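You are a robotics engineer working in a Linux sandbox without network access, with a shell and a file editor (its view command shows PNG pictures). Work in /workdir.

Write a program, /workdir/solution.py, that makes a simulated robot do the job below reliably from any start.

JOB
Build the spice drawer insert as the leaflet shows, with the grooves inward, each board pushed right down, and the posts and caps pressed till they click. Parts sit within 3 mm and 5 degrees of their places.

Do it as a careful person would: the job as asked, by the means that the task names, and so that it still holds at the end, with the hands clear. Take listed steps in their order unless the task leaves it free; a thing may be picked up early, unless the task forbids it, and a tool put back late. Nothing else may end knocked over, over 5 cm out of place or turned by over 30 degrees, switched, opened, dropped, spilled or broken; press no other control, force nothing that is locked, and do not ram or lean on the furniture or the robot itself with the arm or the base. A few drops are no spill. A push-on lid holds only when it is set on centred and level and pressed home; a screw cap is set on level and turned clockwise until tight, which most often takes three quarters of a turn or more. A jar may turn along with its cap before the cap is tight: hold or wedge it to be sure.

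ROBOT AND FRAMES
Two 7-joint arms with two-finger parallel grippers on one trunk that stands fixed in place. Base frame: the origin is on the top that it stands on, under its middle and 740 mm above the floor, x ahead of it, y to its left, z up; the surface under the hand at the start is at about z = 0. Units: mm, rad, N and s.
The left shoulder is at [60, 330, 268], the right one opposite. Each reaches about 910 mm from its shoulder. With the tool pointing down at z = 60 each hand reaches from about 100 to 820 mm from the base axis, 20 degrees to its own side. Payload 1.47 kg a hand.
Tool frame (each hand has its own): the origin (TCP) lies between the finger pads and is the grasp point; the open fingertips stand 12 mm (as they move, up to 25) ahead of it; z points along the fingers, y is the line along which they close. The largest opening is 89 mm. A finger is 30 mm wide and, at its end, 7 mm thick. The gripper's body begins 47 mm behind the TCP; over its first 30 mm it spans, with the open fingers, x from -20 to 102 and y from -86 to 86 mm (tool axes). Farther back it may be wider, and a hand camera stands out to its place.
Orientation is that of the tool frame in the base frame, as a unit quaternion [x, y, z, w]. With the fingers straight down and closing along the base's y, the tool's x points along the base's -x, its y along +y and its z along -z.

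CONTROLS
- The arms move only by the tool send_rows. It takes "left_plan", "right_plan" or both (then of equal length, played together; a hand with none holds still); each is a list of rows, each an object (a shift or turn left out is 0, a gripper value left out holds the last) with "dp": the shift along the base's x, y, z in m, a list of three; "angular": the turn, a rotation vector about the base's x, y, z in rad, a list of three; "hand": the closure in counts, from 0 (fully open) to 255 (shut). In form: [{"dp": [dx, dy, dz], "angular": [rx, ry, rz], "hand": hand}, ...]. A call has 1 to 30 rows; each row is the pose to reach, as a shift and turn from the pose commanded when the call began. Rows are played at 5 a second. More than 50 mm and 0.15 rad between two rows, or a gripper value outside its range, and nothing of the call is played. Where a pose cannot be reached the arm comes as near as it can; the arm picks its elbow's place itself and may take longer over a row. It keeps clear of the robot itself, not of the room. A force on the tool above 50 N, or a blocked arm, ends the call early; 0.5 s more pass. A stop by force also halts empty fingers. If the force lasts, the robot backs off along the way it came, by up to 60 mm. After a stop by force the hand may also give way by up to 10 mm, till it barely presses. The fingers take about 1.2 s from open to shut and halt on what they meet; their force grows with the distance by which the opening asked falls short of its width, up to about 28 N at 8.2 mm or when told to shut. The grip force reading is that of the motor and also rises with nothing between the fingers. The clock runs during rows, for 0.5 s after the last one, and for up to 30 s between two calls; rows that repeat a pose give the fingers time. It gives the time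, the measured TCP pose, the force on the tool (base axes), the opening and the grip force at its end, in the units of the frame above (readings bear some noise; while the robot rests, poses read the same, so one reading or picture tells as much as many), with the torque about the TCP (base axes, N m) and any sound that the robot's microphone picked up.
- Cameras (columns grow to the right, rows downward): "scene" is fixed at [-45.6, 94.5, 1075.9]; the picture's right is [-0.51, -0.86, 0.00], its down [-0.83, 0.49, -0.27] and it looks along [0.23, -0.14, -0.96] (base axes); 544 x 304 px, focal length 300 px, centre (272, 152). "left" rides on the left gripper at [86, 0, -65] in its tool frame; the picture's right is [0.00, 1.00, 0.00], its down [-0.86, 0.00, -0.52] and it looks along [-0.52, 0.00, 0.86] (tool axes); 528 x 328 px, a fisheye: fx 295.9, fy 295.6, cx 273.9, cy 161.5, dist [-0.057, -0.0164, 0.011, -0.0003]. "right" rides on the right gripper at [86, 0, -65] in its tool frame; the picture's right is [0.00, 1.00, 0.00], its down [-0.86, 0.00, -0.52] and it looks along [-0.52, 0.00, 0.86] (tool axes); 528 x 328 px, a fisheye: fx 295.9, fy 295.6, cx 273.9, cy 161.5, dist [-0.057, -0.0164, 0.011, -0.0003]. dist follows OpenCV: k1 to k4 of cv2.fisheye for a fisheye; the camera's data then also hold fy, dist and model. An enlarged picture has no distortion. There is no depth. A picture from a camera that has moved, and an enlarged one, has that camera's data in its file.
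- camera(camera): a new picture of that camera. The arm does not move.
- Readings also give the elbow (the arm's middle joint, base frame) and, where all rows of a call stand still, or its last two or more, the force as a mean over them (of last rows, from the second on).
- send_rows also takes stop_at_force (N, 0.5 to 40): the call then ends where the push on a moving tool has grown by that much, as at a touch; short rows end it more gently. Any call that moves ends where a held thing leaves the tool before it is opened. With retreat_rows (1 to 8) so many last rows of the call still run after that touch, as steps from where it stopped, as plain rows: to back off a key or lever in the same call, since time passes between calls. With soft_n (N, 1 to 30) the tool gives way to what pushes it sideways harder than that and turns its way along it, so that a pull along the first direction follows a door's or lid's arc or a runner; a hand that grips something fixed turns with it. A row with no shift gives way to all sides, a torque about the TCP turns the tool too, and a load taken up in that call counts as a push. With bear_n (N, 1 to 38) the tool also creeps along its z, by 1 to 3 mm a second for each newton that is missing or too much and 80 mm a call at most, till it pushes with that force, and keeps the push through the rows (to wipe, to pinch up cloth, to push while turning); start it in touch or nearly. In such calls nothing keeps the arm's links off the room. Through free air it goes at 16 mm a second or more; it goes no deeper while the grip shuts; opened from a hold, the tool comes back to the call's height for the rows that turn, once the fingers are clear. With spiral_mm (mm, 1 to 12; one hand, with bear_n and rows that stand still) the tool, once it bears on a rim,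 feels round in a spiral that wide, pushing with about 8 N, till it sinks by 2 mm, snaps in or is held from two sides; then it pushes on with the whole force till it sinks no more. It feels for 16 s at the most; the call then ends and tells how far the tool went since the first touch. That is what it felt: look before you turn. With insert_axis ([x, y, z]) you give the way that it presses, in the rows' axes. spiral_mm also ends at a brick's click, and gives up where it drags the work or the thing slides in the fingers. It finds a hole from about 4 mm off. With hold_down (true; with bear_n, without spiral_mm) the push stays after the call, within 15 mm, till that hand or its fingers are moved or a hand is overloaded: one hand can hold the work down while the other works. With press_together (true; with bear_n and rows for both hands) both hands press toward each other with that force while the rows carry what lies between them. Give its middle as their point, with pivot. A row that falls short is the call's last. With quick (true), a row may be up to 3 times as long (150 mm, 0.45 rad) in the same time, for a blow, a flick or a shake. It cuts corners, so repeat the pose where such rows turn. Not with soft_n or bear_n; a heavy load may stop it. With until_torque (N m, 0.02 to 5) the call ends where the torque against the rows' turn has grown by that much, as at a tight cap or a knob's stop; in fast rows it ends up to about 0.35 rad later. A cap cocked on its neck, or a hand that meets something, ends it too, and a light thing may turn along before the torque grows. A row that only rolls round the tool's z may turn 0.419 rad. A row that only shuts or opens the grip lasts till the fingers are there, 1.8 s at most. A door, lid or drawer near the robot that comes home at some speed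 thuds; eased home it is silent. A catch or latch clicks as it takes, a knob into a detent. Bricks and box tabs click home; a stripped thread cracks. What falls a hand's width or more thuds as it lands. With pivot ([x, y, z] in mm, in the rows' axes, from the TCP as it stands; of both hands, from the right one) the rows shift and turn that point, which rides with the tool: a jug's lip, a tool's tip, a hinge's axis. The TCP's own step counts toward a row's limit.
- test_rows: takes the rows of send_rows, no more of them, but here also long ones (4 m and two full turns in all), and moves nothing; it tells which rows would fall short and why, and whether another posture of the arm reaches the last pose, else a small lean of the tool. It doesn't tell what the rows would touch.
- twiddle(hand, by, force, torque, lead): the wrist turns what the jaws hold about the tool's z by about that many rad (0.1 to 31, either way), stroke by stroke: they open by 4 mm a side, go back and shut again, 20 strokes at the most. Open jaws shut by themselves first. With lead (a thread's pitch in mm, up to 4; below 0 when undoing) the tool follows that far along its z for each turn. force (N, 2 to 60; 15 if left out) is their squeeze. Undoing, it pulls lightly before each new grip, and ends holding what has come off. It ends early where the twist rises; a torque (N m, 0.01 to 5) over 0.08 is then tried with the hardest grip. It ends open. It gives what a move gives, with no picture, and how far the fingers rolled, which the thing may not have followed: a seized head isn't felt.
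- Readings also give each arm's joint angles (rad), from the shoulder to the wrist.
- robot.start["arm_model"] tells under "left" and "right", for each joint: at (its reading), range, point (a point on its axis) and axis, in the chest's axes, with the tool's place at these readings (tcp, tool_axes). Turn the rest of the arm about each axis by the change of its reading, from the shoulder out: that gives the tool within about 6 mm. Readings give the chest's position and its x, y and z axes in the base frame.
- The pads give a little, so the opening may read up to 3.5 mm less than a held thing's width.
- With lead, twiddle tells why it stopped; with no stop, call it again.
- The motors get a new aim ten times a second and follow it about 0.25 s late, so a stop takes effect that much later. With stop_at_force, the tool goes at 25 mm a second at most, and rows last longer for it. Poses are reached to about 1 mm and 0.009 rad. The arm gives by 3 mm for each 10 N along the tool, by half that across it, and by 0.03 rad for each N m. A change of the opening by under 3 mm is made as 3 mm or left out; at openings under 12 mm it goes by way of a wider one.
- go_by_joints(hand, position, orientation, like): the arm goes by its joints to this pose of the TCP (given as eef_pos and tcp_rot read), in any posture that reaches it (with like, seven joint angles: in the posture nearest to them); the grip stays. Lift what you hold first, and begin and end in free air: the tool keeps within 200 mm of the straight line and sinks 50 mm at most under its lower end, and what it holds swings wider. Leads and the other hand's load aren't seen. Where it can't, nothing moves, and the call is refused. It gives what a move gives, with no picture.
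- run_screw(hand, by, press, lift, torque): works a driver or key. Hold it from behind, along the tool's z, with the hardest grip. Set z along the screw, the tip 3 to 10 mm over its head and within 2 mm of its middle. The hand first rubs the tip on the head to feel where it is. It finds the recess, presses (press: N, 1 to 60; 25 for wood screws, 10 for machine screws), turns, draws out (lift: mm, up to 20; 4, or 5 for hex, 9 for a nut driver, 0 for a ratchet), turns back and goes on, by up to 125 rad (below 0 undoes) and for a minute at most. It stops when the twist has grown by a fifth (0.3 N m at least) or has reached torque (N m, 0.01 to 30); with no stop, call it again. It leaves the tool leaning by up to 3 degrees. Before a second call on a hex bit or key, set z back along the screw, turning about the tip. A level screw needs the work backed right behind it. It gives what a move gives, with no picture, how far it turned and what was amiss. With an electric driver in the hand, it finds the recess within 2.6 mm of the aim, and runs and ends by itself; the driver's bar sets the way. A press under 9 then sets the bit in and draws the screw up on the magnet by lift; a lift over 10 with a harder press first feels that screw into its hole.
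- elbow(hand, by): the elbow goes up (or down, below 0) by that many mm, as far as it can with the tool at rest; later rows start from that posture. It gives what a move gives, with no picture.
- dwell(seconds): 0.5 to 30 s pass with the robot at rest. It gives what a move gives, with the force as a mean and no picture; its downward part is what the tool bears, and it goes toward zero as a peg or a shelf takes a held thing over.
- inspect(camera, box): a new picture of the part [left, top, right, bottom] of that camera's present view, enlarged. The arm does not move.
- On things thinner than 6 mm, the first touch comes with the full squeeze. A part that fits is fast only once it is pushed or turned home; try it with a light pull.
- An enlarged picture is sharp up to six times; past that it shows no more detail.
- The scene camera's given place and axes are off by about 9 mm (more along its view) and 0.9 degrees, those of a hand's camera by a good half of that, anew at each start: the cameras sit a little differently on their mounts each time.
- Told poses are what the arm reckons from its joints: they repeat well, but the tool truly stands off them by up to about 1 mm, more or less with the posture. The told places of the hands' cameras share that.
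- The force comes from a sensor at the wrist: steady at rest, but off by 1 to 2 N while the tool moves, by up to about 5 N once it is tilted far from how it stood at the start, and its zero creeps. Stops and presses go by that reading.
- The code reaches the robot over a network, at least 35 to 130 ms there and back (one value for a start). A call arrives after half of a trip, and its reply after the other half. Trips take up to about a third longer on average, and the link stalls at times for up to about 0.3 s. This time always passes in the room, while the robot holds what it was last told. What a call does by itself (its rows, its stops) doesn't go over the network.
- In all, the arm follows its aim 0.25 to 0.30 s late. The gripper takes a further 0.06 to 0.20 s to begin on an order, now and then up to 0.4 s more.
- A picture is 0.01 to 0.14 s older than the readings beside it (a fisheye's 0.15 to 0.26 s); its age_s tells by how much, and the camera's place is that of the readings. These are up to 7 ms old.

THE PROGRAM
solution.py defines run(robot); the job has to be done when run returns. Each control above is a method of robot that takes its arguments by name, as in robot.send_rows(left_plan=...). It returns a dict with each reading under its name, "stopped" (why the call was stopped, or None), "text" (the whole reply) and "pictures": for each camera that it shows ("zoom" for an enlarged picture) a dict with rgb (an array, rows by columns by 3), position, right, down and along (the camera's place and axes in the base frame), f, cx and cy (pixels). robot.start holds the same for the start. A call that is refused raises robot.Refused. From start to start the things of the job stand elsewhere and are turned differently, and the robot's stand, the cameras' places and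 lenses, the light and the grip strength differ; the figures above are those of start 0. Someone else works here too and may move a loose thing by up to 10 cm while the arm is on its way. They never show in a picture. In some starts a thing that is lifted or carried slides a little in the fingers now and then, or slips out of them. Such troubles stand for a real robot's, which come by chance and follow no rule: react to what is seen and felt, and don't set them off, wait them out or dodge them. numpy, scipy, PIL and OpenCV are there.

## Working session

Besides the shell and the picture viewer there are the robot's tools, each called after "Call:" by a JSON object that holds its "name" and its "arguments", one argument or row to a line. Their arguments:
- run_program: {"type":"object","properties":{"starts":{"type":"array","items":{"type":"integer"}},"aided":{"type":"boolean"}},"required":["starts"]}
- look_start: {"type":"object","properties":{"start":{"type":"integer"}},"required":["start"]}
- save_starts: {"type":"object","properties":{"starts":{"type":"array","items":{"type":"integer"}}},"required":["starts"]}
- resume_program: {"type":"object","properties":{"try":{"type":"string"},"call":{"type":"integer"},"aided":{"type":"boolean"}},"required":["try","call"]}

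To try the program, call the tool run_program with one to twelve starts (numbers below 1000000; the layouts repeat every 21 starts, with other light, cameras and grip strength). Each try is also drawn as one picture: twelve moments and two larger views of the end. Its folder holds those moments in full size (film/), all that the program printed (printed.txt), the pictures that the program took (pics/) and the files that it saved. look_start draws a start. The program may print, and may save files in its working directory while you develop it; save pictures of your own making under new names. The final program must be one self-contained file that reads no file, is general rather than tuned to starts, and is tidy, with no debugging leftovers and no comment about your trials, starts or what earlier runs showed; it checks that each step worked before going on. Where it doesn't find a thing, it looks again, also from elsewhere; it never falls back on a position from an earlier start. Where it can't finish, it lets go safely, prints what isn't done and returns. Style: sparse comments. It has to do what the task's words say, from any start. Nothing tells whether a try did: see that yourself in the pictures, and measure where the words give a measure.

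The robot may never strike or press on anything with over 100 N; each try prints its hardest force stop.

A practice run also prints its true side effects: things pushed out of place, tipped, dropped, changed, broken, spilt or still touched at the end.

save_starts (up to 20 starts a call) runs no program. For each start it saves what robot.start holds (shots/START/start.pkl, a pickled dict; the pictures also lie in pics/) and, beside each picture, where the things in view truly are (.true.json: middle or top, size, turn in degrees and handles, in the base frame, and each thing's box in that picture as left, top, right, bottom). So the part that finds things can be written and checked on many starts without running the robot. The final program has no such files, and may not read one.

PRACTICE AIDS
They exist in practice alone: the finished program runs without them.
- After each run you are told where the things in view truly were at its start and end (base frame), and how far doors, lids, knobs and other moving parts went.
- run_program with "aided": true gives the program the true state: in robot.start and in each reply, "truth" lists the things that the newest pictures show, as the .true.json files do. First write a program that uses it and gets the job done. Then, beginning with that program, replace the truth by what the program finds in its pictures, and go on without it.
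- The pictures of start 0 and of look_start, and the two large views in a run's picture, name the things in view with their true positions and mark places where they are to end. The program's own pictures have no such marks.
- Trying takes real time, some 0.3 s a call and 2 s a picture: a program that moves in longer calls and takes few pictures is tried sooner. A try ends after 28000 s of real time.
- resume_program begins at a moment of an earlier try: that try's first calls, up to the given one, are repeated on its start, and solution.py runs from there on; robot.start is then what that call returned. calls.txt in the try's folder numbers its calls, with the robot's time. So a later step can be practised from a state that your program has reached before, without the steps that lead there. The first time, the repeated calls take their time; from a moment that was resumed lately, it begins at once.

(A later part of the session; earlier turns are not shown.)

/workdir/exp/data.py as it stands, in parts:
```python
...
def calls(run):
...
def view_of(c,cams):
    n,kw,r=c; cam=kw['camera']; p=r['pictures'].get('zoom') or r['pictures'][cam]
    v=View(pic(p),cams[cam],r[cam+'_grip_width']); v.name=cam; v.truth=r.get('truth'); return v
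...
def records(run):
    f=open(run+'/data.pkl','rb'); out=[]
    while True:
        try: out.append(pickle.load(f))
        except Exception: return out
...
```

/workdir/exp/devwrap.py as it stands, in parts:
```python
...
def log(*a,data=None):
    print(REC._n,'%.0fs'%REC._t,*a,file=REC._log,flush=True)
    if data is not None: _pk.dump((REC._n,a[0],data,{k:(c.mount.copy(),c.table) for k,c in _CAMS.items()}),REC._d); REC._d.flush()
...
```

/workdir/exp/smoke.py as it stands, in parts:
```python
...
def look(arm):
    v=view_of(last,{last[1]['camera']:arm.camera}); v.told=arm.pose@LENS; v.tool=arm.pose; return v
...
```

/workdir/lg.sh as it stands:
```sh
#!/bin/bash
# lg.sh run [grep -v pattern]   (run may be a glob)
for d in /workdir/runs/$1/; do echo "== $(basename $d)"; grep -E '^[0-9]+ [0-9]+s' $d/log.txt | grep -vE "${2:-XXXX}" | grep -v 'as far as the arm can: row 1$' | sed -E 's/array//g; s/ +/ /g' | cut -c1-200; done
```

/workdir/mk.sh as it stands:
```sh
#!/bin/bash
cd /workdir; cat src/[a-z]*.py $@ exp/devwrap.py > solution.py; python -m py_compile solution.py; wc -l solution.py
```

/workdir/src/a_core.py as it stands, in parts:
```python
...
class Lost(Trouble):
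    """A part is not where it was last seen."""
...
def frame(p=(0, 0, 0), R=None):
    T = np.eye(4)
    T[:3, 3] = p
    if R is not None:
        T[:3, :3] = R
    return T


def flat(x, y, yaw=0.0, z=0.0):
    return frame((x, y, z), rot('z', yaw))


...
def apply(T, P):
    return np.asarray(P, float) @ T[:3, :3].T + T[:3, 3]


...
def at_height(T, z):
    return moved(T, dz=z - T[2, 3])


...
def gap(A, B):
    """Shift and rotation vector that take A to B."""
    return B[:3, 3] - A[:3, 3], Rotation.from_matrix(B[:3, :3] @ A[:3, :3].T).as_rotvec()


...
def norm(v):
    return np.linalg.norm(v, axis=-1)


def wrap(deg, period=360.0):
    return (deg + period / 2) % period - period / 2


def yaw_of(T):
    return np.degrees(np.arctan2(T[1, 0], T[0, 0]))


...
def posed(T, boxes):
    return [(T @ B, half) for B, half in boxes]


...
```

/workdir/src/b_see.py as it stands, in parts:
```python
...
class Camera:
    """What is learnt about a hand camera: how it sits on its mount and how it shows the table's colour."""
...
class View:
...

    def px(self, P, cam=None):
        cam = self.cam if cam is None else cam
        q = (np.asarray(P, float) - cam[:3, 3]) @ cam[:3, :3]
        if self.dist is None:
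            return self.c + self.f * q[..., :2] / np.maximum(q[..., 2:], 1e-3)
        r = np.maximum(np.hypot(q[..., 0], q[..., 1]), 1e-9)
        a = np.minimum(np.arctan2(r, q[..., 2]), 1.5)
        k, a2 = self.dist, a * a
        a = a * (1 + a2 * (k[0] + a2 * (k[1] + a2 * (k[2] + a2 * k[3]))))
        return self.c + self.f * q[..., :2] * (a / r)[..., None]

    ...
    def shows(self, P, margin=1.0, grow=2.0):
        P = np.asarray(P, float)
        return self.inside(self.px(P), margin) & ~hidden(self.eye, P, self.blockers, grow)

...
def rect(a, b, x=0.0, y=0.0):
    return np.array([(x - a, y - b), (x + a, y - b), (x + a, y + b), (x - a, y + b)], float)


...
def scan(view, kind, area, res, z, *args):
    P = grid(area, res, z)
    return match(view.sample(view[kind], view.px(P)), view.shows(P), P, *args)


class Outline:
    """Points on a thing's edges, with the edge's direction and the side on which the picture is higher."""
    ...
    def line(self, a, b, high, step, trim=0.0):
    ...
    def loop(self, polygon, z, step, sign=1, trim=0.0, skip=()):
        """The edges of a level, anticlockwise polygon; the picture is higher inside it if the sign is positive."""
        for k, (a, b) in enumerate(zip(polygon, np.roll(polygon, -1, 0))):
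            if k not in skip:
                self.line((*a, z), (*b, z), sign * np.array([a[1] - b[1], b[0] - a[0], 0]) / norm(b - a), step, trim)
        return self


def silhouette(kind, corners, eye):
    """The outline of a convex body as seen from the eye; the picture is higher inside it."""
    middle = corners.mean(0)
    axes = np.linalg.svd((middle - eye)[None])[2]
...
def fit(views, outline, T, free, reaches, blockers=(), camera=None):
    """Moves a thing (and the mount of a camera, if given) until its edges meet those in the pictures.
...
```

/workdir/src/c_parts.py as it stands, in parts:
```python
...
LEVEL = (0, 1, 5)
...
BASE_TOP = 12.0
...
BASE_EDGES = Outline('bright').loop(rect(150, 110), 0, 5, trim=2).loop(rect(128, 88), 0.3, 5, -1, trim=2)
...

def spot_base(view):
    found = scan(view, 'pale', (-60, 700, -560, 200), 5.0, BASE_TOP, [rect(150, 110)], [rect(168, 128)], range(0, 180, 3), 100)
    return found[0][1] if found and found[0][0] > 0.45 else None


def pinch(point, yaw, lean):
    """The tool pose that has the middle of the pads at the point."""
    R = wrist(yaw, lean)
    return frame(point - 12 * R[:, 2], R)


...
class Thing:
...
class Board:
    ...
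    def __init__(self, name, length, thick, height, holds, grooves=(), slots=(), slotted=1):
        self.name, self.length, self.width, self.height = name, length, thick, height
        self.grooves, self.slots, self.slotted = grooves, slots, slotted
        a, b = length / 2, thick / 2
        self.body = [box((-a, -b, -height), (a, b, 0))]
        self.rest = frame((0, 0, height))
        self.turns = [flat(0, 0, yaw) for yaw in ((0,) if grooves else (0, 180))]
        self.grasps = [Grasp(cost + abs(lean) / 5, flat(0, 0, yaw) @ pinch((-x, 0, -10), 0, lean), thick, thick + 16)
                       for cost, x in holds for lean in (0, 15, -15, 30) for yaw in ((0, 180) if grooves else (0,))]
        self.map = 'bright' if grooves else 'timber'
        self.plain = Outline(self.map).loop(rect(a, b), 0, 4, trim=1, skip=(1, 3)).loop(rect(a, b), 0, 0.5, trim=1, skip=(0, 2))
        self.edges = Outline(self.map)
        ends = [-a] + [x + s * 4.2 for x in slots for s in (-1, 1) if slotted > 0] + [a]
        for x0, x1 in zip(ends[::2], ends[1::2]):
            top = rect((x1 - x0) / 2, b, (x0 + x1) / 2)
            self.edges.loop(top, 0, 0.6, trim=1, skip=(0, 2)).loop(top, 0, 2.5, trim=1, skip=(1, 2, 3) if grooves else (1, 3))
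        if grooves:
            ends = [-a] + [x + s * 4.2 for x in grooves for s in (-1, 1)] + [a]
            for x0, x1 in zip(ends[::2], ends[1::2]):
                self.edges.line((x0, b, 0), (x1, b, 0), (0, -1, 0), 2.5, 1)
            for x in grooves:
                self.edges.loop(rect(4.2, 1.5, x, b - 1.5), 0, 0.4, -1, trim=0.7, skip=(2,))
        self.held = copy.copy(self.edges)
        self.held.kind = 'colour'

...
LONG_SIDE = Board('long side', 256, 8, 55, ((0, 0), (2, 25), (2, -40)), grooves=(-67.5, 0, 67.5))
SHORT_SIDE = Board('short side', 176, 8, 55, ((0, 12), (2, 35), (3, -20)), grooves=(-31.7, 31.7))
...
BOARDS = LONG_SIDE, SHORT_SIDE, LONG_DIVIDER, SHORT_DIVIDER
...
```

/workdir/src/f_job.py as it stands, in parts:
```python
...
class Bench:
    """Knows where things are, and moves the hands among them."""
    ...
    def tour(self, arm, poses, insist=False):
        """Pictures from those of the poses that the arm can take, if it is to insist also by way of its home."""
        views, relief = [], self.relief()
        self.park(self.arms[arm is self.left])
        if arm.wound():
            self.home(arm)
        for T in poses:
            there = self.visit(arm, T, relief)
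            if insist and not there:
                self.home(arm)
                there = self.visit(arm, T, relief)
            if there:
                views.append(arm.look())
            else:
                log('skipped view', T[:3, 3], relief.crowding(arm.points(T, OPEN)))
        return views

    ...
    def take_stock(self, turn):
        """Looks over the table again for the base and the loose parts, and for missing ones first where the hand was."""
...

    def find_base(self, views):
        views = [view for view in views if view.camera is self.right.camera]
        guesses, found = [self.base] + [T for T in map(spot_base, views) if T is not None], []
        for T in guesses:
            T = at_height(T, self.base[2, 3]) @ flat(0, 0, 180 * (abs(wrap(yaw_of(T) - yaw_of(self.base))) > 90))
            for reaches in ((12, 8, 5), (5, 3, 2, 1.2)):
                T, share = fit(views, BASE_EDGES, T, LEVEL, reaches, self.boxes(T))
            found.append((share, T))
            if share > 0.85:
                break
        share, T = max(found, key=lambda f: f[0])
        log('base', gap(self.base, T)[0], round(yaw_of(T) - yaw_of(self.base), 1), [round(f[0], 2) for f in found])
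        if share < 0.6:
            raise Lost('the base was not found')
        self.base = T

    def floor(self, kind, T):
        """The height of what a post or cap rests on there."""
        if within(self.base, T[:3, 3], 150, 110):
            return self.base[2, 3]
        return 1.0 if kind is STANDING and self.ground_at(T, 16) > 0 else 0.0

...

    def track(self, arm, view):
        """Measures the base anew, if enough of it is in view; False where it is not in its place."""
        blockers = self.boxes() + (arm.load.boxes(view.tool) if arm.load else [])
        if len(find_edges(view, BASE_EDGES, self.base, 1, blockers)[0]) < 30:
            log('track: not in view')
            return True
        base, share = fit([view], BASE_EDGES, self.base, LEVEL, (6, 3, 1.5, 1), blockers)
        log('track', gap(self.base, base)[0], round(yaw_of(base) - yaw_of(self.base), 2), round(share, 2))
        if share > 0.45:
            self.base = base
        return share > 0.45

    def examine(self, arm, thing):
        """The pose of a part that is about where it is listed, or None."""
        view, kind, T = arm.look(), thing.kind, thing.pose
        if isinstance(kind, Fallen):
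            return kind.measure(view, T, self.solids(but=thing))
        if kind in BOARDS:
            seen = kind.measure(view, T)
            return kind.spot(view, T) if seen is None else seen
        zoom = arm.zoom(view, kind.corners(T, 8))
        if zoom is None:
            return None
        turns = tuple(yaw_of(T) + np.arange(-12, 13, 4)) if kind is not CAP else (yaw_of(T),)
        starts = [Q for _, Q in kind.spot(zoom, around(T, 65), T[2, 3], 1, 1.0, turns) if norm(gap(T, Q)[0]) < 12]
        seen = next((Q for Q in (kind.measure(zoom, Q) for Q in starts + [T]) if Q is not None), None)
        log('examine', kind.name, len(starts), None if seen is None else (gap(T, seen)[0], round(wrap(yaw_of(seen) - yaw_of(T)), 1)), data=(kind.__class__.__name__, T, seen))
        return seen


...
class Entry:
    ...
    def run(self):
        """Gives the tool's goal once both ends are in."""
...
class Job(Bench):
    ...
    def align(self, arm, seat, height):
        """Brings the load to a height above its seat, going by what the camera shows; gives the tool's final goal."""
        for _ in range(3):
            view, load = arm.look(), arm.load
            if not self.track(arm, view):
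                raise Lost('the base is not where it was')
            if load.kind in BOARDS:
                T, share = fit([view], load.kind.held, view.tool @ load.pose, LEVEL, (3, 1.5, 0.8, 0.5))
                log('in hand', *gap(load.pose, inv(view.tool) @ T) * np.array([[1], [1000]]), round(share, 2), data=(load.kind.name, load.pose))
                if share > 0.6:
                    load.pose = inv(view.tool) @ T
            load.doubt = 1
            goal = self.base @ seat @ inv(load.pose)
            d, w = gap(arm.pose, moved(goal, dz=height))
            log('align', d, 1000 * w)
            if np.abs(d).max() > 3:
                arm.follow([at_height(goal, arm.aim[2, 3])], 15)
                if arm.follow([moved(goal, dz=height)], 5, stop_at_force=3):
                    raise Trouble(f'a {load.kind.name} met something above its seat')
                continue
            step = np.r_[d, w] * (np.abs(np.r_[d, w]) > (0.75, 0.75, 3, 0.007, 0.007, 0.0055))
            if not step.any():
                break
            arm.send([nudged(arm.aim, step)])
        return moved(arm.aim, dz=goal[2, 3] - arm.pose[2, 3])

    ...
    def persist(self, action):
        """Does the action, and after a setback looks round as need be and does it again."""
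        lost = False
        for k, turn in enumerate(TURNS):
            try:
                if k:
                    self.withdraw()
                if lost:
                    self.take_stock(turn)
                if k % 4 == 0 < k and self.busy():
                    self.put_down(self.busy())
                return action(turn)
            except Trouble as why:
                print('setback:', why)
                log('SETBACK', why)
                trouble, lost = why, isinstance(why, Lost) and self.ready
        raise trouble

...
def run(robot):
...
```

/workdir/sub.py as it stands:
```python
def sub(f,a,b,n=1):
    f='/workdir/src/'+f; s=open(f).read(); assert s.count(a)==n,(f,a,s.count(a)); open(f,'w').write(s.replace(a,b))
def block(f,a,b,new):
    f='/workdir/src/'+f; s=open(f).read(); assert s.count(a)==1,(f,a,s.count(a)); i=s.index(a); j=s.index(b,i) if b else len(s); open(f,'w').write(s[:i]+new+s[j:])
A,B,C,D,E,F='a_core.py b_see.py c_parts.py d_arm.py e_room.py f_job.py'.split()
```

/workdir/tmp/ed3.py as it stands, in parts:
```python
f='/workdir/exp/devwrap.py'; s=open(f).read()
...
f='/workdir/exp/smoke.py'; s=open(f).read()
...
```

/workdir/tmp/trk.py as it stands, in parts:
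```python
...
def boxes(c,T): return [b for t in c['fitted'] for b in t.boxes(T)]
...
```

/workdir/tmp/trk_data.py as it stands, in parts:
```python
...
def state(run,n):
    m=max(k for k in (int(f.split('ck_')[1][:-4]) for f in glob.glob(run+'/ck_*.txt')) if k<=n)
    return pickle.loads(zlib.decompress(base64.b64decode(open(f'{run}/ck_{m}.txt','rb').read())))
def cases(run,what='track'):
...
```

```bash
cd /workdir && cat > tmp/ed2.py <<'E'
from sub import *
sub(B,'''                self.line((*a, z), (*b, z), sign * np.array([a[1] - b[1], b[0] - a[0], 0]) / norm(b - a), step, trim)
        return self
''','''                self.line((*a, z), (*b, z), sign * np.array([a[1] - b[1], b[0] - a[0], 0]) / norm(b - a), step, trim)
        return self

    def join(self, other, T):
        self.P, R = np.r_[self.P, apply(T, other.P)], T[:3, :3].T
        self.along, self.high = np.r_[self.along, other.along @ R], np.r_[self.high, other.high @ R]
''')
sub(C,'''        self.held = copy.copy(self.edges)
''','''        self.sparse = Outline(self.map).loop(rect(a, b), 0, 8, trim=8, skip=(1, 3))
        for x in grooves:
            self.sparse.loop(rect(4.2, 1.5, x, b - 1.5), 0, 1, -1, trim=0.5, skip=(0, 2))
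        self.held = copy.copy(self.edges)
''')
block(F,'    def find_base(self','    def floor(self','''    def fit_base(self, views, T, reaches):
        """How well the views show the base and its fitted sides near that pose, and where."""
        outline = copy.copy(BASE_EDGES)
        for thing in self.fitted:
            if thing.kind in (LONG_SIDE, SHORT_SIDE):
                outline.join(thing.kind.sparse, thing.pose)
        return fit(views, outline, T, LEVEL, reaches, posed(frame((0, 0, -1)), self.boxes(T)))[::-1]

    def find_base(self, views):
        views, found = [view for view in views if view.camera is self.right.camera], []
        spotted = [at_height(T, self.base[2, 3]) @ flat(0, 0, 180 * (abs(wrap(yaw_of(T) - yaw_of(self.base))) > 90))
                   for T in map(spot_base, views) if T is not None]
        for shift in ((0, 0, 0), *itertools.product((14, -14), (14, -14), (4, -4))):
            for T in [self.base] + spotted[:3]:
                found.append(self.fit_base(views, self.fit_base(views, T @ flat(*shift), (12, 8, 5))[1], (5, 3, 2, 1.2)))
            share, T = max(found, key=lambda f: f[0])
            if share > 0.75:
                break
        log('base', gap(self.base, T)[0], round(yaw_of(T) - yaw_of(self.base), 1), [round(f[0], 2) for f in found])
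        if share < 0.55:
            raise Lost('the base was not found')
        self.base = T

''')
block(F,'    def track(self','    def examine(self','''    def track(self, view):
        """Measures the base anew, if enough of it is in view; False where it is not in its place."""
        if view.shows(apply(self.base, BASE_EDGES.P)).sum() < 60:
            log('track: not in view')
            return True
        starts = [(0, 0, 6), (0, 0, 2), (3, 0, 3), (-3, 0, 3), (0, 3, 3), (0, -3, 3)]
        share, base = max((self.fit_base([view], self.base @ flat(x, y), (reach, min(reach, 3), 1.5, 1.2)) for x, y, reach in starts),
                          key=lambda f: f[0])
        log('track', gap(self.base, base)[0], round(yaw_of(base) - yaw_of(self.base), 2), round(share, 2))
        if share > 0.45:
            self.base = base
        return share > 0.45

''')
sub(F,'''            if not self.track(arm, view):
''','''            if not self.track(view.without(load)):
''')
sub(F,'''                views.append(arm.look())
''','''                views.append(arm.look().without(arm.load))
''')
sub(B,'''    def px(self, P, cam=None):
''','''    def without(self, load):
        """The view less what the load, if any, takes up of it."""
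        view = copy.copy(self)
        view.blockers = self.blockers + (load.boxes(self.tool) if load else [])
        return view

    def px(self, P, cam=None):
''')
E
python tmp/ed2.py && ./mk.sh && cat > tmp/trk5.py <<'E'
from tmp.trk_data import *
from multiprocessing import Pool
class FakeArm: pass
def bench(c,T):
    b=Bench.__new__(Bench); b.base=T; b.loose=[]; b.fitted=c['fitted']; return b
def job(run):
    out=[]; rnd=np.random.default_rng(1)
    for c in cases(run)[::2]:
        v=copy.copy(c['view']); v.blockers=v.blockers+c['load']; row=[]
        for s,w in ((2,0.4),(2,0.4),(25,5),(25,5)):
            T0=c['true']@flat(*(rnd.normal(size=2)*s),rnd.normal()*w); b=bench(c,T0); ok=b.track(v)
            row.append((ok,b.base is T0,norm(gap(b.base,c['true'])[0][:2]),abs(wrap(yaw_of(b.base)-yaw_of(c['true'])))))
        out.append((run,c['n'],len(c['fitted']),row,v.shows(apply(c['true'],BASE_EDGES.P)).sum()))
    return out
if __name__=='__main__':
    R=sum(Pool(2).map(job,[r for r in sorted(glob.glob('runs/041_start*')) if '27' not in r]),[])
    X=np.array([r[3] for r in R]); N=np.array([r[2] for r in R]); print('in view',np.percentile([r[4] for r in R],[0,1,10,50]))
    for lo,hi in ((0,5),(5,8),(8,13),(13,17)):
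        x=X[(N>=lo)&(N<hi)]; a=x[:,:2].reshape(-1,4); b=x[:,2:].reshape(-1,4)
        print(lo,hi,len(a),'near: refused',(a[:,0]==0).sum(),'unseen',((a[:,0]==1)&(a[:,1]==1)).sum(),'err>2.5',((a[:,0]==1)&(a[:,2]>2.5)).sum(),'| far: refused',(b[:,0]==0).sum(),'right',((b[:,0]==1)&(b[:,2]<3)).sum(),'wrong',((b[:,0]==1)&(b[:,2]>=3)).sum())
E
time python tmp/trk5.py
```

```text
2181 solution.py
in view [ 81.   110.43 169.   248.  ]
0 5 128 near: refused 0 unseen 0 err>2.5 8 | far: refused 96 right 21 wrong 11
5 8 88 near: refused 0 unseen 0 err>2.5 1 | far: refused 66 right 11 wrong 11
8 13 130 near: refused 0 unseen 0 err>2.5 0 | far: refused 115 right 6 wrong 9
13 17 82 near: refused 1 unseen 0 err>2.5 2 | far: refused 76 right 1 wrong 5
real	0m40.157s
user	1m15.446s
sys	0m0.505s
```

```bash
cd /workdir && cat > tmp/trk6.py <<'E'
from tmp.trk5 import *
def job(run):
    out=[]; rnd=np.random.default_rng(1)
    for c in cases(run):
        if len(c['fitted'])>4: continue
        v=copy.copy(c['view']); v.blockers=v.blockers+c['load']; row=[]
        for s,w in ((2,0.4),(2,0.4)):
            T0=c['true']@flat(*(rnd.normal(size=2)*s),rnd.normal()*w); b=bench(c,T0); s1,T1=b.fit_base([v],T0,(6,3,1.5,1)); ok=b.track(v); s2=b.fit_base([v],b.base,(1.2,))[0]
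            e=[norm(gap(T,c['true'])[0][:2]) for T in (T1,b.base)]
            out.append(e)
            if max(e)>2.4: print(run[9:],c['n'],len(c['fitted']),np.round(e,1),round(s1,2),round(s2,2),gap(c['true'],b.base)[0],c['line'][:60])
    return out
if __name__=='__main__':
    R=np.array(sum(Pool(2).map(job,[r for r in sorted(glob.glob('runs/041_start*')) if '27' not in r]),[])); print(len(R),(R>2.4).sum(0))
E
python tmp/trk6.py
```

```text
244 [13 12]
```

```bash
cd /workdir && sed -i "s/c\['line'\]\[:60\])/c['line'][:60],flush=True)/" tmp/trk6.py && python tmp/trk6.py
```

```text
start16 384 3 [3.2 1.5] 0.92 0.97 [ 0.63 -1.31  0.  ] 384 451s track [ 0.06 -0.18  0.  ] -0.09 0.98
start15 193 1 [2.8 2.8] 1.0 1.0 [-0.47  2.72  0.  ] 193 261s track [-0.75  0.61  0.  ] 0.18 1.0
start15 193 1 [2.8 2.8] 1.0 1.0 [-0.47  2.72  0.  ] 193 261s track [-0.75  0.61  0.  ] 0.18 1.0
start15 197 1 [8.8 4.6] 0.62 0.66 [-0.63 -4.55  0.  ] 197 265s track [-0.17 -0.22  0.  ] -0.03 0.99
start15 197 1 [2.6 2.6] 0.9 0.9 [-0.65  2.51  0.  ] 197 265s track [-0.17 -0.22  0.  ] -0.03 0.99
start19 281 3 [2.8 2.8] 0.95 0.96 [ 2.69 -0.89  0.  ] 281 342s track [ 1.93 -0.71  0.  ] -0.18 0.96
start19 281 3 [2.8 2.8] 0.96 0.96 [ 2.68 -0.89  0.  ] 281 342s track [ 1.93 -0.71  0.  ] -0.18 0.96
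start19 284 3 [3. 3.] 0.91 0.92 [ 2.67 -1.35  0.  ] 284 344s track [-0.03 -0.46  0.  ] -0.07 0.9
start19 284 3 [3. 3.] 0.9 0.92 [ 2.67 -1.35  0.  ] 284 344s track [-0.03 -0.46  0.  ] -0.07 0.9
start22 393 3 [3.1 3.1] 0.92 0.92 [ 0.05 -3.07  0.  ] 393 509s track [ 0.63 -2.74  0.  ] -0.28 0.92
start22 393 3 [3.1 3.1] 0.92 0.92 [ 0.05 -3.07  0.  ] 393 509s track [ 0.63 -2.74  0.  ] -0.28 0.92
start22 400 3 [3.9 3.9] 0.81 0.84 [ 0.04 -3.91  0.  ] 400 515s track [-0.37  0.27  0.  ] -0.05 0.73
start33 196 1 [3.8 3.7] 0.55 0.56 [-0.5  -3.68  0.  ] 196 252s track [-0.14 -0.49  0.  ] 0.07 0.98
244 [13 12]
```

```bash
cd /workdir && cat > tmp/fb.py <<'E'
from tmp.trk_data import *
import builtins
def log(*a,**k): print('   ->',*a)
import exp.data; exp.data.log=log
for run in sorted(glob.glob('runs/041_start*')):
    if '27' in run: continue
    cs=calls(run); L=[l for l in open(run+'/log.txt') if len(l.split())>2]
    rec=[r for r in records(run) if r[1]=='in hand']
    for l in L:
        w=l.split()
        if w[2]=='base':
            n=int(w[0]); s=state(run,n)
            if len(s['fitted'])<5: continue
            cams={k:Camera() for k in ('left','right')}
            for k,a in zip(('left','right'),s['arms']): cams[k].__dict__.update(a['camera'])
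            ms=[m for m in range(max(n-45,0),n+1) if cs[m][0]=='camera'][-7:]
            views=[view_of(cs[m],cams) for m in ms]
            r=[r for r in rec if r[0]<n][-1]
            for v,m in zip(views,ms):
                if cs[m][2][v.name+'_grip_width']<12: v.blockers+=Thing([b for b in BOARDS if b.name==r[2][0]][0],r[2][1]).boxes(v.tool)
            tb=[t for v in views for t in v.truth if t['name']=='insert base'][0]
            b=Bench.__new__(Bench); b.base=s['base']; b.loose=[]; b.fitted=[thing(*t) for t in s['fitted']]
            class R: camera=cams['right']
            b.right=R
            print(run[9:],len(b.fitted),l.strip()[:100]); t=time.time()
            try: b.find_base(views); print('   err',b.base[:2,3]-tb['centre'][:2],round(wrap(yaw_of(b.base)-tb['yaw'],180),1),round(time.time()-t,1))
            except Lost: print('   LOST')
E
python tmp/fb.py
```

```text
start13 16 1060 1184s base [-0.47  0.46  0.  ] 0.2 [0.9]
   -> base [ 0.07 -0.2   0.  ] -0.1 [np.float64(0.91)]
   err [-1.01  0.87] 0.3 1.7
start16 8 719 813s base [-4.48 -5.99  0.  ] 1.9 [0.78, 0.56, 0.17]
   -> base [-6.09 -7.6   0.  ] 1.6 [np.float64(0.85), np.float64(0.33), np.float64(0.13)]
   err [0.94 0.22] 0.0 1.9
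start17 8 724 798s base [-13.46  14.45   0.  ] 1.9 [0.49, 0.54, 0.13]
   -> base [-11.32  -1.71   0.  ] 1.6 [np.float64(0.91), np.float64(0.91), np.float64(0.15)]
   err [-0.67 -0.81] -0.3 1.9
start17 8 756 833s base [-11.28  -3.08   0.  ] 1.6 [0.91]
   -> base [-11.31  -1.68   0.  ] 1.6 [np.float64(0.94), np.float64(0.11), np.float64(0.57), np.float64(0.28)]
   err [-0.66 -0.77] -0.4 2.5
start24 7 830 980s base [-0.34  3.43  0.  ] 0.3 [0.74, 0.74, 0.74]
   -> base [ 1.69 -1.29  0.  ] 1.2 [np.float64(0.84), np.float64(0.12), np.float64(0.84)]
   err [-0.96  0.04] 0.6 1.9
start24 10 1110 1291s base [5.27 3.35 0.  ] -2.4 [0.2, 0.18]
   -> base [ 13.61 -21.05   0.  ] -6.7 [np.float64(0.15), np.float64(0.13), np.float64(0.11), np.float64(0.12), np.float64(0.18), np.float64(0.17), np.float64(0.13), np.float64(0.1), np.float64(0.61), np.float64(0.18), np.float64(0.13), np.float64(0.2), np.float64(0.37), np.float64(0.32), np.float64(0.18), np.float64(0.13), np.float64(0.87), np.float64(0.37)]
   err [-0.63 -0.66] 0.6 3.5
start24 10 1142 1330s base [4.76 4.19 0.  ] -2.0 [0.2, 0.19]
   -> base [ 13.51 -20.96   0.  ] -6.7 [np.float64(0.14), np.float64(0.11), np.float64(0.15), np.float64(0.14), np.float64(0.57), np.float64(0.13), np.float64(0.39), np.float64(0.15), np.float64(0.85)]
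   err [-0.73 -0.58] 0.6 3.3
start24 10 1175 1371s base [ 13.68 -37.12   0.  ] -6.6 [0.19, 0.18, 0.46]
   -> base [ 13.62 -21.37   0.  ] -6.8 [np.float64(0.15), np.float64(0.15), np.float64(0.5), np.float64(0.11), np.float64(0.14), np.float64(0.4), np.float64(0.13), np.float64(0.16), np.float64(0.4), np.float64(0.16), np.float64(0.13), np.float64(0.17), np.float64(0.52), np.float64(0.15), np.float64(0.79)]
   err [-0.62 -0.98] 0.5 3.8
start24 10 1207 1408s base [5.37 3.28 0.  ] -2.1 [0.24, 0.18]
   -> base [ 13.59 -21.07   0.  ] -6.7 [np.float64(0.14), np.float64(0.5), np.float64(0.12), np.float64(0.37), np.float64(0.12), np.float64(0.37), np.float64(0.14), np.float64(0.81)]
   err [-0.66 -0.69] 0.6 3.4
start24 10 1240 1449s base [ 13.55 -20.08   0.  ] -6.7 [0.22, 0.21, 0.82]
   -> base [ 13.8  -21.13   0.  ] -6.7 [np.float64(0.15), np.float64(0.13), np.float64(0.87)]
   err [-0.44 -0.75] 0.6 2.2
start25 12 1940 2203s base [0.1  0.19 0.  ] 0.2 [0.91]
   -> base [-0.01  0.19  0.  ] 0.1 [np.float64(0.89)]
   err [-0.44  0.33] 0.5 2.0
start29 5 473 607s base [-8.73 -0.67  0.  ] -6.1 [0.99]
   -> base [-0.71 -0.45  0.  ] -0.0 [np.float64(0.99), np.float64(0.94), np.float64(0.16), np.float64(0.99)]
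   err [ 1.26 -1.71] 0.1 1.4
start29 6 533 678s base [-7.17  0.3   0.  ] -6.0 [0.95]
   -> base [0.38 0.2  0.  ] 0.1 [np.float64(0.94), np.float64(0.39), np.float64(0.39), np.float64(0.27)]
   err [ 1.09 -0.71] 0.2 1.4
start29 7 591 744s base [-8.34  0.11  0.  ] -5.9 [0.95]
   -> base [-0.47  0.07  0.  ] 0.1 [np.float64(0.92), np.float64(0.33), np.float64(0.09), np.float64(0.36)]
   err [ 0.16 -0.62] 0.2 1.4
```

```bash
cd /workdir && cat > tmp/fb2.py <<'E'
from tmp.trk_data import *
def ring(a,b,w): return [rect(a,w,0,s*b) for s in (1,-1)]+[rect(w,b,s*a,0) for s in (1,-1)]
V={'old':('pale',12,[rect(150,110)],[rect(168,128)]),'wood12':('wood',12,[rect(150,110)],[rect(168,128)]),'wood35':('wood',35,[rect(145,105)],[rect(165,125)]),
 'wood50':('wood',50,[rect(140,100)],[rect(162,122)]),'pale50':('pale',50,[rect(140,100)],[rect(162,122)]),'wood67':('wood',67,[rect(139,99)],[rect(160,120)])}
out={k:[] for k in V}; N=[]
for run in sorted(glob.glob('runs/04[01]_start*')+glob.glob('runs/03[6-9]_start*')):
    if not os.path.exists(run+'/log.txt'): continue
    L=[l.split() for l in open(run+'/log.txt') if len(l.split())>2]; L=[w for w in L if w[2]=='base']
    if not L: continue
    cs=calls(run); done=set()
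    for w in L:
        n=int(w[0])
        try: s=state(run,n)
        except Exception: continue
        if len(s['fitted']) in done: continue
        done.add(len(s['fitted']))
        cams={k:Camera() for k in ('left','right')}
        for k,a in zip(('left','right'),s['arms']): cams[k].__dict__.update(a['camera'])
        ms=[m for m in range(max(n-25,0),n+1) if cs[m][0]=='camera' and cs[m][1]['camera']=='right'][-5:]
        if len(ms)<4: continue
        views=[view_of(cs[m],cams) for m in ms]
        tb=[t for v in views for t in (v.truth or []) if t['name']=='insert base']
        if not tb: continue
        tb=tb[0]; N.append(len(s['fitted']))
        for k,(m,z,c,r) in V.items():
            f=[f for v in views[:3] for f in scan(v,m,(-60,700,-560,200),5.0,z,c,r,range(0,180,3),100)]
            e=[(sc,norm(T[:2,3]-tb['centre'][:2]),abs(wrap(yaw_of(T)-tb['yaw'],180))) for sc,T in f]
            out[k].append(max(e) if e else (0,99,99))
N=np.array(N); print(N)
for k,x in out.items():
    x=np.array(x)
    for name,m in (('early',N<6),('late',N>=6)): print(k,name,m.sum(),'score',np.percentile(x[m,0],[0,10,50]),'mm',np.percentile(x[m,1],[50,90,100]),'deg',np.percentile(x[m,2],[50,90,100]))
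E
time python tmp/fb2.py
```

```text
[ 1  3 16  0  3  0  8  8  0  4  0  1  0  7 10  0  3 12  0  2  0  0]
old early 16 score [0.83 0.89 0.92] mm [2.   3.16 6.08] deg [1. 2. 2.]
old late 6 score [0.27 0.31 0.54] mm [40.8  58.02 61.4 ] deg [ 2.5 88.  88. ]
wood12 early 16 score [0.83 0.88 0.92] mm [  2.     3.16 340.31] deg [1. 2. 9.]
wood12 late 6 score [0.64 0.68 0.74] mm [13.42 53.33 54.64] deg [ 1.5 87.  88. ]
wood35 early 16 score [0.83 0.88 0.91] mm [  9.5   18.01 330.44] deg [1. 2. 6.]
wood35 late 6 score [0.75 0.77 0.8 ] mm [ 6.68 41.6  65.73] deg [ 1.5 45.  88. ]
wood50 early 16 score [0.83 0.86 0.9 ] mm [ 15.54  28.01 315.65] deg [1. 2. 9.]
wood50 late 6 score [0.78 0.78 0.8 ] mm [ 4.62 49.05 72.01] deg [ 2. 45. 88.]
pale50 early 16 score [0.78 0.87 0.9 ] mm [10.38 27.54 28.02] deg [1. 2. 2.]
pale50 late 6 score [0.26 0.3  0.56] mm [25.65 66.19 72.01] deg [ 2.5 88.5 89. ]
wood67 early 16 score [0.79 0.81 0.86] mm [ 28.32  43.35 310.73] deg [2.  3.5 6. ]
wood67 late 6 score [0.86 0.87 0.87] mm [1.83 2.53 2.83] deg [1. 1. 1.]
real	2m20.289s
user	2m20.024s
sys	0m0.284s
```

```bash
cd /workdir && cat > tmp/ed3.py <<'E'
from sub import *
block(C,'def spot_base(view)','def pinch(','''def spot_base(view, walled=False):
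    kind, z, a, b = ('wood', BASE_TOP + 55, 139, 99) if walled else ('pale', BASE_TOP, 150, 110)
    found = scan(view, kind, (-60, 700, -560, 200), 5.0, z, [rect(a, b)], [rect(a + 19, b + 19)], range(0, 180, 3), 100)
    return at_height(found[0][1], BASE_TOP) if found and found[0][0] > 0.45 else None


''')
sub(F,'''        spotted = [at_height(T, self.base[2, 3]) @ flat(0, 0, 180 * (abs(wrap(yaw_of(T) - yaw_of(self.base))) > 90))
                   for T in map(spot_base, views) if T is not None]
''','''        spotted = [spot_base(view, len(self.fitted) > 6) for view in views[:4]]
        spotted = [at_height(T, self.base[2, 3]) @ flat(0, 0, 180 * (abs(wrap(yaw_of(T) - yaw_of(self.base))) > 90))
                   for T in spotted if T is not None]
''')
sub(F,"for T in [self.base] + spotted[:3]:","for T in [self.base] + spotted:")
sub(F,'''                if lost:
                    self.take_stock(turn)
''','''                if lost or k % 3 == 0 < k and self.ready:
                    self.take_stock(turn)
''')
E
python tmp/ed3.py && ./mk.sh && python tmp/fb.py | grep -E "err|LOST" | tr '\n' ' '; ./lg.sh 041_start25 'press|track|align|held|skipped|heard' | sed -n 1,95p | cut -c1-150
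```

```text
2183 solution.py
   err [-1.01  0.87] 0.3 2.0    err [0.94 0.22] 0.0 1.9    err [-0.67 -0.81] -0.3 2.0    err [-0.66 -0.77] -0.4 2.0    err [-0.96  0.04] 0.6 1.7    err [-0.63 -0.66] 0.6 1.7    err [-0.73 -0.58] 0.6 1.9    err [-0.56 -1.01] 0.5 1.7    err [-0.66 -0.69] 0.6 2.1    err [-0.44 -0.75] 0.6 1.7    err [-0.44  0.33] 0.5 1.8    err [ 1.26 -1.71] 0.1 1.4    err [ 1.09 -0.71] 0.2 1.4    err [ 0.16 -0.62] 0.2 1.5 == 041_start25
55 70s cal left 4 [ 290.73 -166.61 11.22] 84.94 1.0 [-1.72 -4.54 9.19 3.57 -1.13 5.6 ]
81 100s cal right 6 [ 290.23 -166.05 10.8 ] 84.95 1.0 [ 9.75 -2.31 -0.02 -2.49 -3.11 -1.45]
81 100s loose [('capC', 4), ('long dividerB', 2), ('long sideB', 2), ('postL', 4), ('short dividerB', 3), ('short sideB', 2)]
81 100s STEP 0 post
81 100s slide 129 148 (([24., 0., 0.]), ([0., 0., 0.]))
84 120s lower 3.8 [ 0.1 -0.3 0.5] [ 0.01 -0.04 0.03] False
91 128s base [-2.55 3.8 0. ] 1.4 [1.0]
91 128s slid (([-2.55, 3.8 , 0. ]), ([0. , 0. , 0.02])) 150
95 133s plan left post 0 [0.5 2.1 0.1] [310. 268.] [-80. -30. -0.] [116. 60. 0.]
101 141s examine post 1 (([-2.14, 0.71, 0. ]), -2.2)
108 150s grip post 22 22.1 [-0.26 0.25 -0.18] [-0.1 0.4 0.3]
114 161s lower 21.3 [-0.2 0.8 1. ] [-0.07 -0.04 -0.04] False
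126 180s plan right post 0 [0. 0.5 0. ] [ 312. -162.] [-154. -0. -0.] [-94. -0. -0.]
131 185s examine post 1 (([-0.18, 0.34, 0.29]), -0.0)
136 192s grip post 22 22.1 [ 0.15 0.21 -0.14] [-0.1 -0.1 0.1]
150 205s lower 10.4 [-0.4 0. 0.1] [-0.03 0.02 0. ] False
151 209s rub 1.2 2.6 [ 0.6 -0.1 -0.7]
152 210s lower 1.4 [ 0.7 -0.4 0.1] [ 0. -0.01 -0.01] False
162 220s STEP 1 post
164 220s plan right post 0 [2. 3. 0.1] [402. 235.] [-110. 45. 0.] [-124. -45. 0.]
169 226s examine post 1 (([0.15, 1.43, 0. ]), 1.1)
174 232s grip post 22 22.1 [ 0.59 -0.18 0.25] [-0.3 -0.2 -1.1]
179 240s lower 19.4 [-0.3 0.7 0.4] [-0.19 0.08 0.03] False
183 243s plan right post 0 [1.2 0.5 1. ] [ 315. -161.] [-124. -15. 0.] [176. -15. 0.]
188 246s examine post 1 (([0.97, 0.92, 0.95]), -0.5)
193 253s grip post 22 22.1 [ 0.31 0.27 -0.21] [-0.1 0.2 0.1]
204 265s lower 2.0 [ 0.3 -0.1 1.1] [-0.01 0. 0. ] False
211 272s STEP 2 post
226 276s plan left post 24 [ 7.8 5.2 20. ] [ 22. 157.] [180. 15. 0.] [86. 15. 0.]
232 288s examine post 1 (([-1.47, 1.89, 0. ]), 1.6)
237 294s grip post 75 74.8 [ 0.17 -0.41 -0.26] [0.1 0.3 0.8]
242 303s lower 19.6 [-0.2 0.3 0.4] [ 0. -0.07 0.02] False
250 315s plan left post 0 [0.5 1.7 0.1] [ 299. -164.] [ -4. -30. -0.] [86. 60. -0.]
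255 321s examine post 1 (([1.3 , 0.51, 0. ]), -0.2)
262 330s grip post 22 22.1 [-0.16 0.47 0.22] [0.1 0.2 0.1]
269 344s lower 19.0 [0. 0. 0.6] [-0.12 -0.09 0.01] False
282 364s plan right post 0 [0. 0.5 0. ] [ 309. -215.] [176. -0. -0.] [176. -0. -0.]
287 369s examine post 1 (([-0.61, 1.2 , 0.13]), -0.0)
292 376s grip post 22 22.1 [ 0.16 -0.12 -0.36] [-0.1 0.2 0.1]
303 386s lower 1.4 [-0.2 -0.1 0.8] [ 0.01 -0.01 -0.01] False
314 397s STEP 3 post
333 414s lower 9.0 [ 0. -0.3 0.4] [-0.01 0.01 0. ] False
333 414s drag post [156. 276.54 0. ] False 270 [ 59.09 -10.42 0. ]
335 419s dragged [201.03 277.73 27.63] [-5.9 -1. 10. ]
342 429s plan left post 0 [1.5 1.3 0.6] [219. 287.] [80. 52. 0.] [ 56. -38. 0.]
347 433s examine post 0 None
347 433s SETBACK a post is not where it was
379 469s base [0.32 0.17 0. ] 0.0 [1.0]
379 469s missing {'post': 1} [219.24 286.59]
398 498s loose [('capC', 4), ('long dividerB', 2), ('long sideB', 2), ('postL', 1), ('short dividerB', 3), ('short sideB', 2)]
398 498s STEP 3 post
462 562s SETBACK no post can be taken
494 595s base [ 0.11 -0.03 0. ] 0.0 [1.0]
494 595s missing {'post': 1} [329.35 330.07]
517 631s missing {'post': 1} [ 311.98 -164.47]
536 658s missing {'post': 1} (340, -470)
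555 682s missing {'post': 1} (360, 130)
564 689s right hand out of reach, approached as far as the arm can: row 3 (row 3: joint 6, 7 at its end (1 is at the shoulder); short by 7.0 mm and 0.
584 715s missing {'post': 1} (230, 250)
602 740s loose [('capC', 4), ('long dividerB', 2), ('long sideB', 2), ('postL', 1), ('short dividerB', 3), ('short sideB', 2)]
602 740s STEP 3 post
621 764s STOP stopped in row 14 (left hand): the arm was blocked (arm near the robot's body); the commanded pose is now the measured one
686 808s SETBACK no post can be taken
717 839s base [-0.19 -0.01 0. ] -0.0 [1.0]
717 839s missing {'post': 1} [330.08 330.31]
741 872s missing {'post': 1} [ 312.08 -164.5 ]
765 908s missing {'post': 1} (340, -470)
782 930s missing {'post': 1} (360, 130)
820 973s missing {'post': 1} (230, 250)
835 995s loose [('capC', 4), ('long dividerB', 2), ('long sideB', 2), ('short dividerB', 3), ('short sideB', 2)]
835 995s STEP 3 post
835 995s SETBACK no post can be taken
874 1040s base [0.53 0.04 0. ] 0.1 [1.0]
874 1040s loose [('capC', 4), ('long dividerB', 2), ('long sideB', 2), ('postL', 1), ('short dividerB', 3), ('short sideB', 2)]
874 1040s STEP 3 post
893 1068s STOP stopped in row 14 (left hand): the arm was blocked (arm near the robot's body); the commanded pose is now the measured one
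961 1114s SETBACK no post can be taken
992 1146s base [-0.41 -0.04 0. ] -0.1 [1.0]
992 1146s missing {'post': 1} [330.16 330.96]
1015 1179s missing {'post': 1} [ 312.42 -164.47]
1033 1205s missing {'post': 1} (340, -470)
1050 1227s missing {'post': 1} (360, 130)
1079 1260s missing {'post': 1} (230, 250)
1098 1286s loose [('capC', 4), ('long dividerB', 2), ('long sideB', 2), ('postL', 1), ('short dividerB', 3), ('short sideB', 2)]
1098 1286s STEP 3 post
1160 1354s SETBACK no post can be taken
1192 1390s base [0.21 0.2 0. ] 0.0 [1.0]
1192 1390s loose [('capC', 4), ('long dividerB', 2), ('long sideB', 2), ('postL', 1), ('short dividerB', 3), ('short sideB', 2)]
1192 1390s STEP 3 post
1213 1423s lower 9.3 [ 0.9 -0.7 1.1] [0.03 0.08 0.01] False
1213 1423s drag post [136. 274.51 0. ] False 90 [ 56.38 -20.52 0. ]
1215 1428s dragged [177.47 248.56 28.48] [-10.2 3.9 21.2]
1222 1436s plan right post 0 [2. 0.5 0.1] [186. 237.] [-110. 45. 0.] [-124. -45. 0.]
1228 1446s examine post 0 None
```

```bash
cd /workdir && grep -H "plan .* post" runs/03*_start4/log.txt runs/04*_start4/log.txt runs/*_start25/log.txt 2>/dev/null | grep -E "\[ ?1[0-9][0-9]\. +2[0-9][0-9]\.\]" | cut -c1-170; grep -H -A1 " drag post\| DRAG post" runs/*/log.txt | cut -c1-190 | head -50; python - <<'E'
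import json,glob
import numpy as np
for s in range(21):
    fs=glob.glob(f'/workdir/shots/{s}/pics/*scene*.true.json')+glob.glob(f'/workdir/shots/{s}/*scene*.true.json')
    if not fs: continue
    t=json.load(open(fs[0])); t=t if isinstance(t,list) else t.get('things',t)
    print(s,[(round(x['centre'][0]),round(x['centre'][1]),round(x['yaw'])) for x in t if x['name'].endswith('post') or 'post' in x['name']])
E
```

```text
runs/033_start4/log.txt:414 523s plan right post 6 [10.6  4.7 20.2] [159. 275.] [-10.  55.  -0.] [146.  55.  -0.]
runs/041_start25/log.txt:1222 1436s plan right post 0 [2.  0.5 0.1] [186. 237.] [-110.   45.    0.] [-124.  -45.    0.]
runs/041_start25/log.txt:1272 1506s plan right post 2 [10.6  3.3 20.2] [151. 282.] [-20.  55.   0.] [146.  55.  -0.]
runs/033_start1/log.txt:108 157s DRAG post lean 20 N 8 [30.  0.  0.] [-2.9 -0.6  5.5] [27.82 -0.7   0.  ]
runs/033_start1/log.txt-111 162s     left hand out of reach, approached as far as the arm can: row 1
--
runs/033_start12/log.txt:114 168s DRAG post lean 0 N 8 [-25.98  15.     0.  ] [ 2.7 -0.9  7.5] [-26.87  13.51   0.  ]
runs/033_start12/log.txt-118 182s     left hand out of reach, approached as far as the arm can: row 1
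--
runs/033_start18/log.txt:108 148s DRAG post lean 20 N 8 [15.   25.98  0.  ] [-0.5  0.   6.5] [18.51 25.71  0.  ]
runs/033_start18/log.txt-110 153s GIVER left 270 (array([ 0.22, -0.11,  0.52]), array([ 0.01,  0.  , -0.  ])) [-0.33  0.41  1.33  2.57  3.07  1.07 -1.94] [198. 323. 531.] [-0.4 -0.1 -0.4]
--
runs/033_start2/log.txt:107 145s DRAG post lean 20 N 8 [-25.98 -15.     0.  ] [2.4 0.5 7.6] [-18.73 -14.59   0.  ]
runs/033_start2/log.txt-112 155s GIVER right 90 (array([ 0.23, -0.42,  0.17]), array([-0., -0., -0.])) [-0.37  0.51  1.37  2.57  3.05  1.07 -2.04] [ 220.9 -337.9  517.9] [-0.5  0.4 -0.4]
--
runs/033_start3/log.txt:118 163s DRAG post lean 20 N 4 [25.98 15.    0.  ] [-0.5  0.6  0.1] [1.17 2.07 0.  ]
runs/033_start3/log.txt-121 169s     left hand out of reach, approached as far as the arm can: row 1
--
runs/033_start4/log.txt:118 161s DRAG post lean 40 N 8 [-15.    25.98   0.  ] [ 1.4 -2.1 18.2] [-11.29  22.23   0.  ]
runs/033_start4/log.txt-123 173s GIVER right 270 (array([ 0.06,  0.28, -0.87]), array([-0.,  0.,  0.])) [-1.28 -0.91  2.25  2.49  0.12 -1.51 -0.91] [ 28.  -76.9 422.1] [ 2.6 -1.3 -0.2]
--
runs/033_start8/log.txt:110 155s DRAG post lean 20 N 4 [ 25.98 -15.     0.  ] [-1.3  0.7  2.9] [ 25.32 -13.67   0.  ]
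runs/033_start8/log.txt-113 163s GIVER left 90 (array([ 1.14, -0.1 , -0.2 ]), array([ 0.  ,  0.01, -0.  ])) [ 2.48  0.5  -1.36  2.57 -3.06  1.07  2.02] [-26.  197.1 520.1] [-0.5 -0.5  0.4]
--
runs/033_start9/log.txt:108 148s DRAG post lean 0 N 4 [15.   25.98  0.  ] [-0.7 -2.1  3.6] [13.48 22.72  0.  ]
runs/033_start9/log.txt-113 159s GIVER right 90 (array([0.33, 0.31, 0.05]), array([ 0.  ,  0.01, -0.01])) [-0.38  0.55  1.37  2.57  3.05  1.07 -2.06] [ 230.  -342.1  512. ] [0.4 1.  0.7]
--
runs/041_start15/log.txt:365 510s drag post [ 79.34 229.79   0.  ] False 120 [ -3.78 -59.88   0.  ]
runs/041_start15/log.txt-367 515s dragged [ 75.42 175.46  27.75] [1.4 4.9 7. ]
--
runs/041_start15/log.txt:479 611s drag post [ 82.   217.37   0.  ] False 150 [ 30.   -51.96   0.  ]
runs/041_start15/log.txt-481 616s dragged [109.35 170.63  49.66] [-1.3  1.3 13.6]
--
runs/041_start25/log.txt:333 414s drag post [156.   276.54   0.  ] False 270 [ 59.09 -10.42   0.  ]
runs/041_start25/log.txt-335 419s dragged [201.03 277.73  27.63] [-5.9 -1.  10. ]
--
runs/041_start25/log.txt:1213 1423s drag post [136.   274.51   0.  ] False 90 [ 56.38 -20.52   0.  ]
runs/041_start25/log.txt-1215 1428s dragged [177.47 248.56  28.48] [-10.2   3.9  21.2]
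--
runs/041_start27/log.txt:735 942s drag post [ 366.42 -189.86   11.67] False 120 [-16.07  19.15   0.  ]
runs/041_start27/log.txt-737 946s dragged [ 349.83 -171.06   88.92] [ 1.  -0.9 -0.8]
--
runs/041_start27/log.txt:790 1012s drag post [ 366.8  -190.13   11.67] False 90 [-4.34 24.62  0.  ]
runs/041_start27/log.txt-792 1016s dragged [ 362.74 -165.31   89.95] [ 1.  -1.  -0.5]
0 [(59, 183, 180), (190, -614, 159), (190, 273, -7), (262, -566, -88), (320, 190, -90), (316, -585, -41)]
1 [(200, 238, 173), (305, -577, 36), (304, 312, 80), (227, -694, 43), (399, 252, -155), (533, -611, -35)]
2 [(200, 190, -90), (229, 276, 129), (172, -586, 84), (460, 263, -34), (463, -539, 101), (528, 93, 116)]
3 [(93, 194, -72), (175, -584, -77), (231, 284, 142), (94, -547, 45), (332, 321, 14), (379, -578, -124)]
4 [(18, 159, 77), (77, -614, 42), (156, 278, -117), (157, -612, -8), (309, 255, -97), (298, -697, 79)]
5 [(145, 54, -113), (64, -638, -94), (199, 260, -78), (171, -554, 78), (338, 267, -98), (252, -636, -17)]
6 [(155, 180, -33), (129, -649, -48), (211, 285, 31), (208, -595, 101), (314, 271, 67), (464, -565, -118)]
7 [(7, 148, -108), (265, -690, -65), (198, 312, -141), (179, -569, -78), (318, 322, -166), (270, -570, -166)]
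8 [(200, 190, -90), (237, -642, -116), (219, 272, -13), (361, -646, 80), (322, 245, -6), (404, -567, -125)]
9 [(71, 114, -120), (290, -656, -126), (140, 248, 32), (125, -465, -124), (268, 271, 175), (401, -490, -79)]
10 [(124, 203, -170), (66, -607, 87), (260, 190, -90), (266, -575, 89), (321, 245, 180), (425, -461, -80)]
11 [(182, 328, 103), (-6, -559, -139), (260, 190, -90), (153, -578, 47), (347, 292, 158), (327, -600, -4)]
12 [(175, 250, 27), (253, -636, -73), (310, 190, -90), (413, -680, 82), (299, 291, -71), (515, -584, 178)]
13 [(55, 190, 9), (109, -570, 132), (260, 190, -90), (181, -594, -95), (270, 303, -177), (457, -594, -77)]
14 [(123, 170, 125), (399, 305, -4), (274, -637, -139), (524, 139, 86), (339, -582, -96), (493, 263, -1)]
15 [(119, 126, 31), (139, -464, 74), (222, -695, 154), (305, 270, 155), (301, -651, 103), (380, 190, -90)]
16 [(67, 184, -57), (117, -628, -162), (345, 335, -111), (205, -592, -76), (395, 243, 160), (193, -641, 64)]
17 [(58, 165, -157), (150, -649, 23), (232, 273, -83), (264, -633, 107), (318, 252, -171), (250, -718, -112)]
18 [(205, 267, 148), (149, -583, 78), (320, 283, -79), (395, -662, 0), (502, 286, -95), (288, -559, 171)]
19 [(122, 209, 164), (310, 190, -90), (296, -654, 163), (285, 262, 51), (474, -644, -134), (560, 80, -117)]
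```

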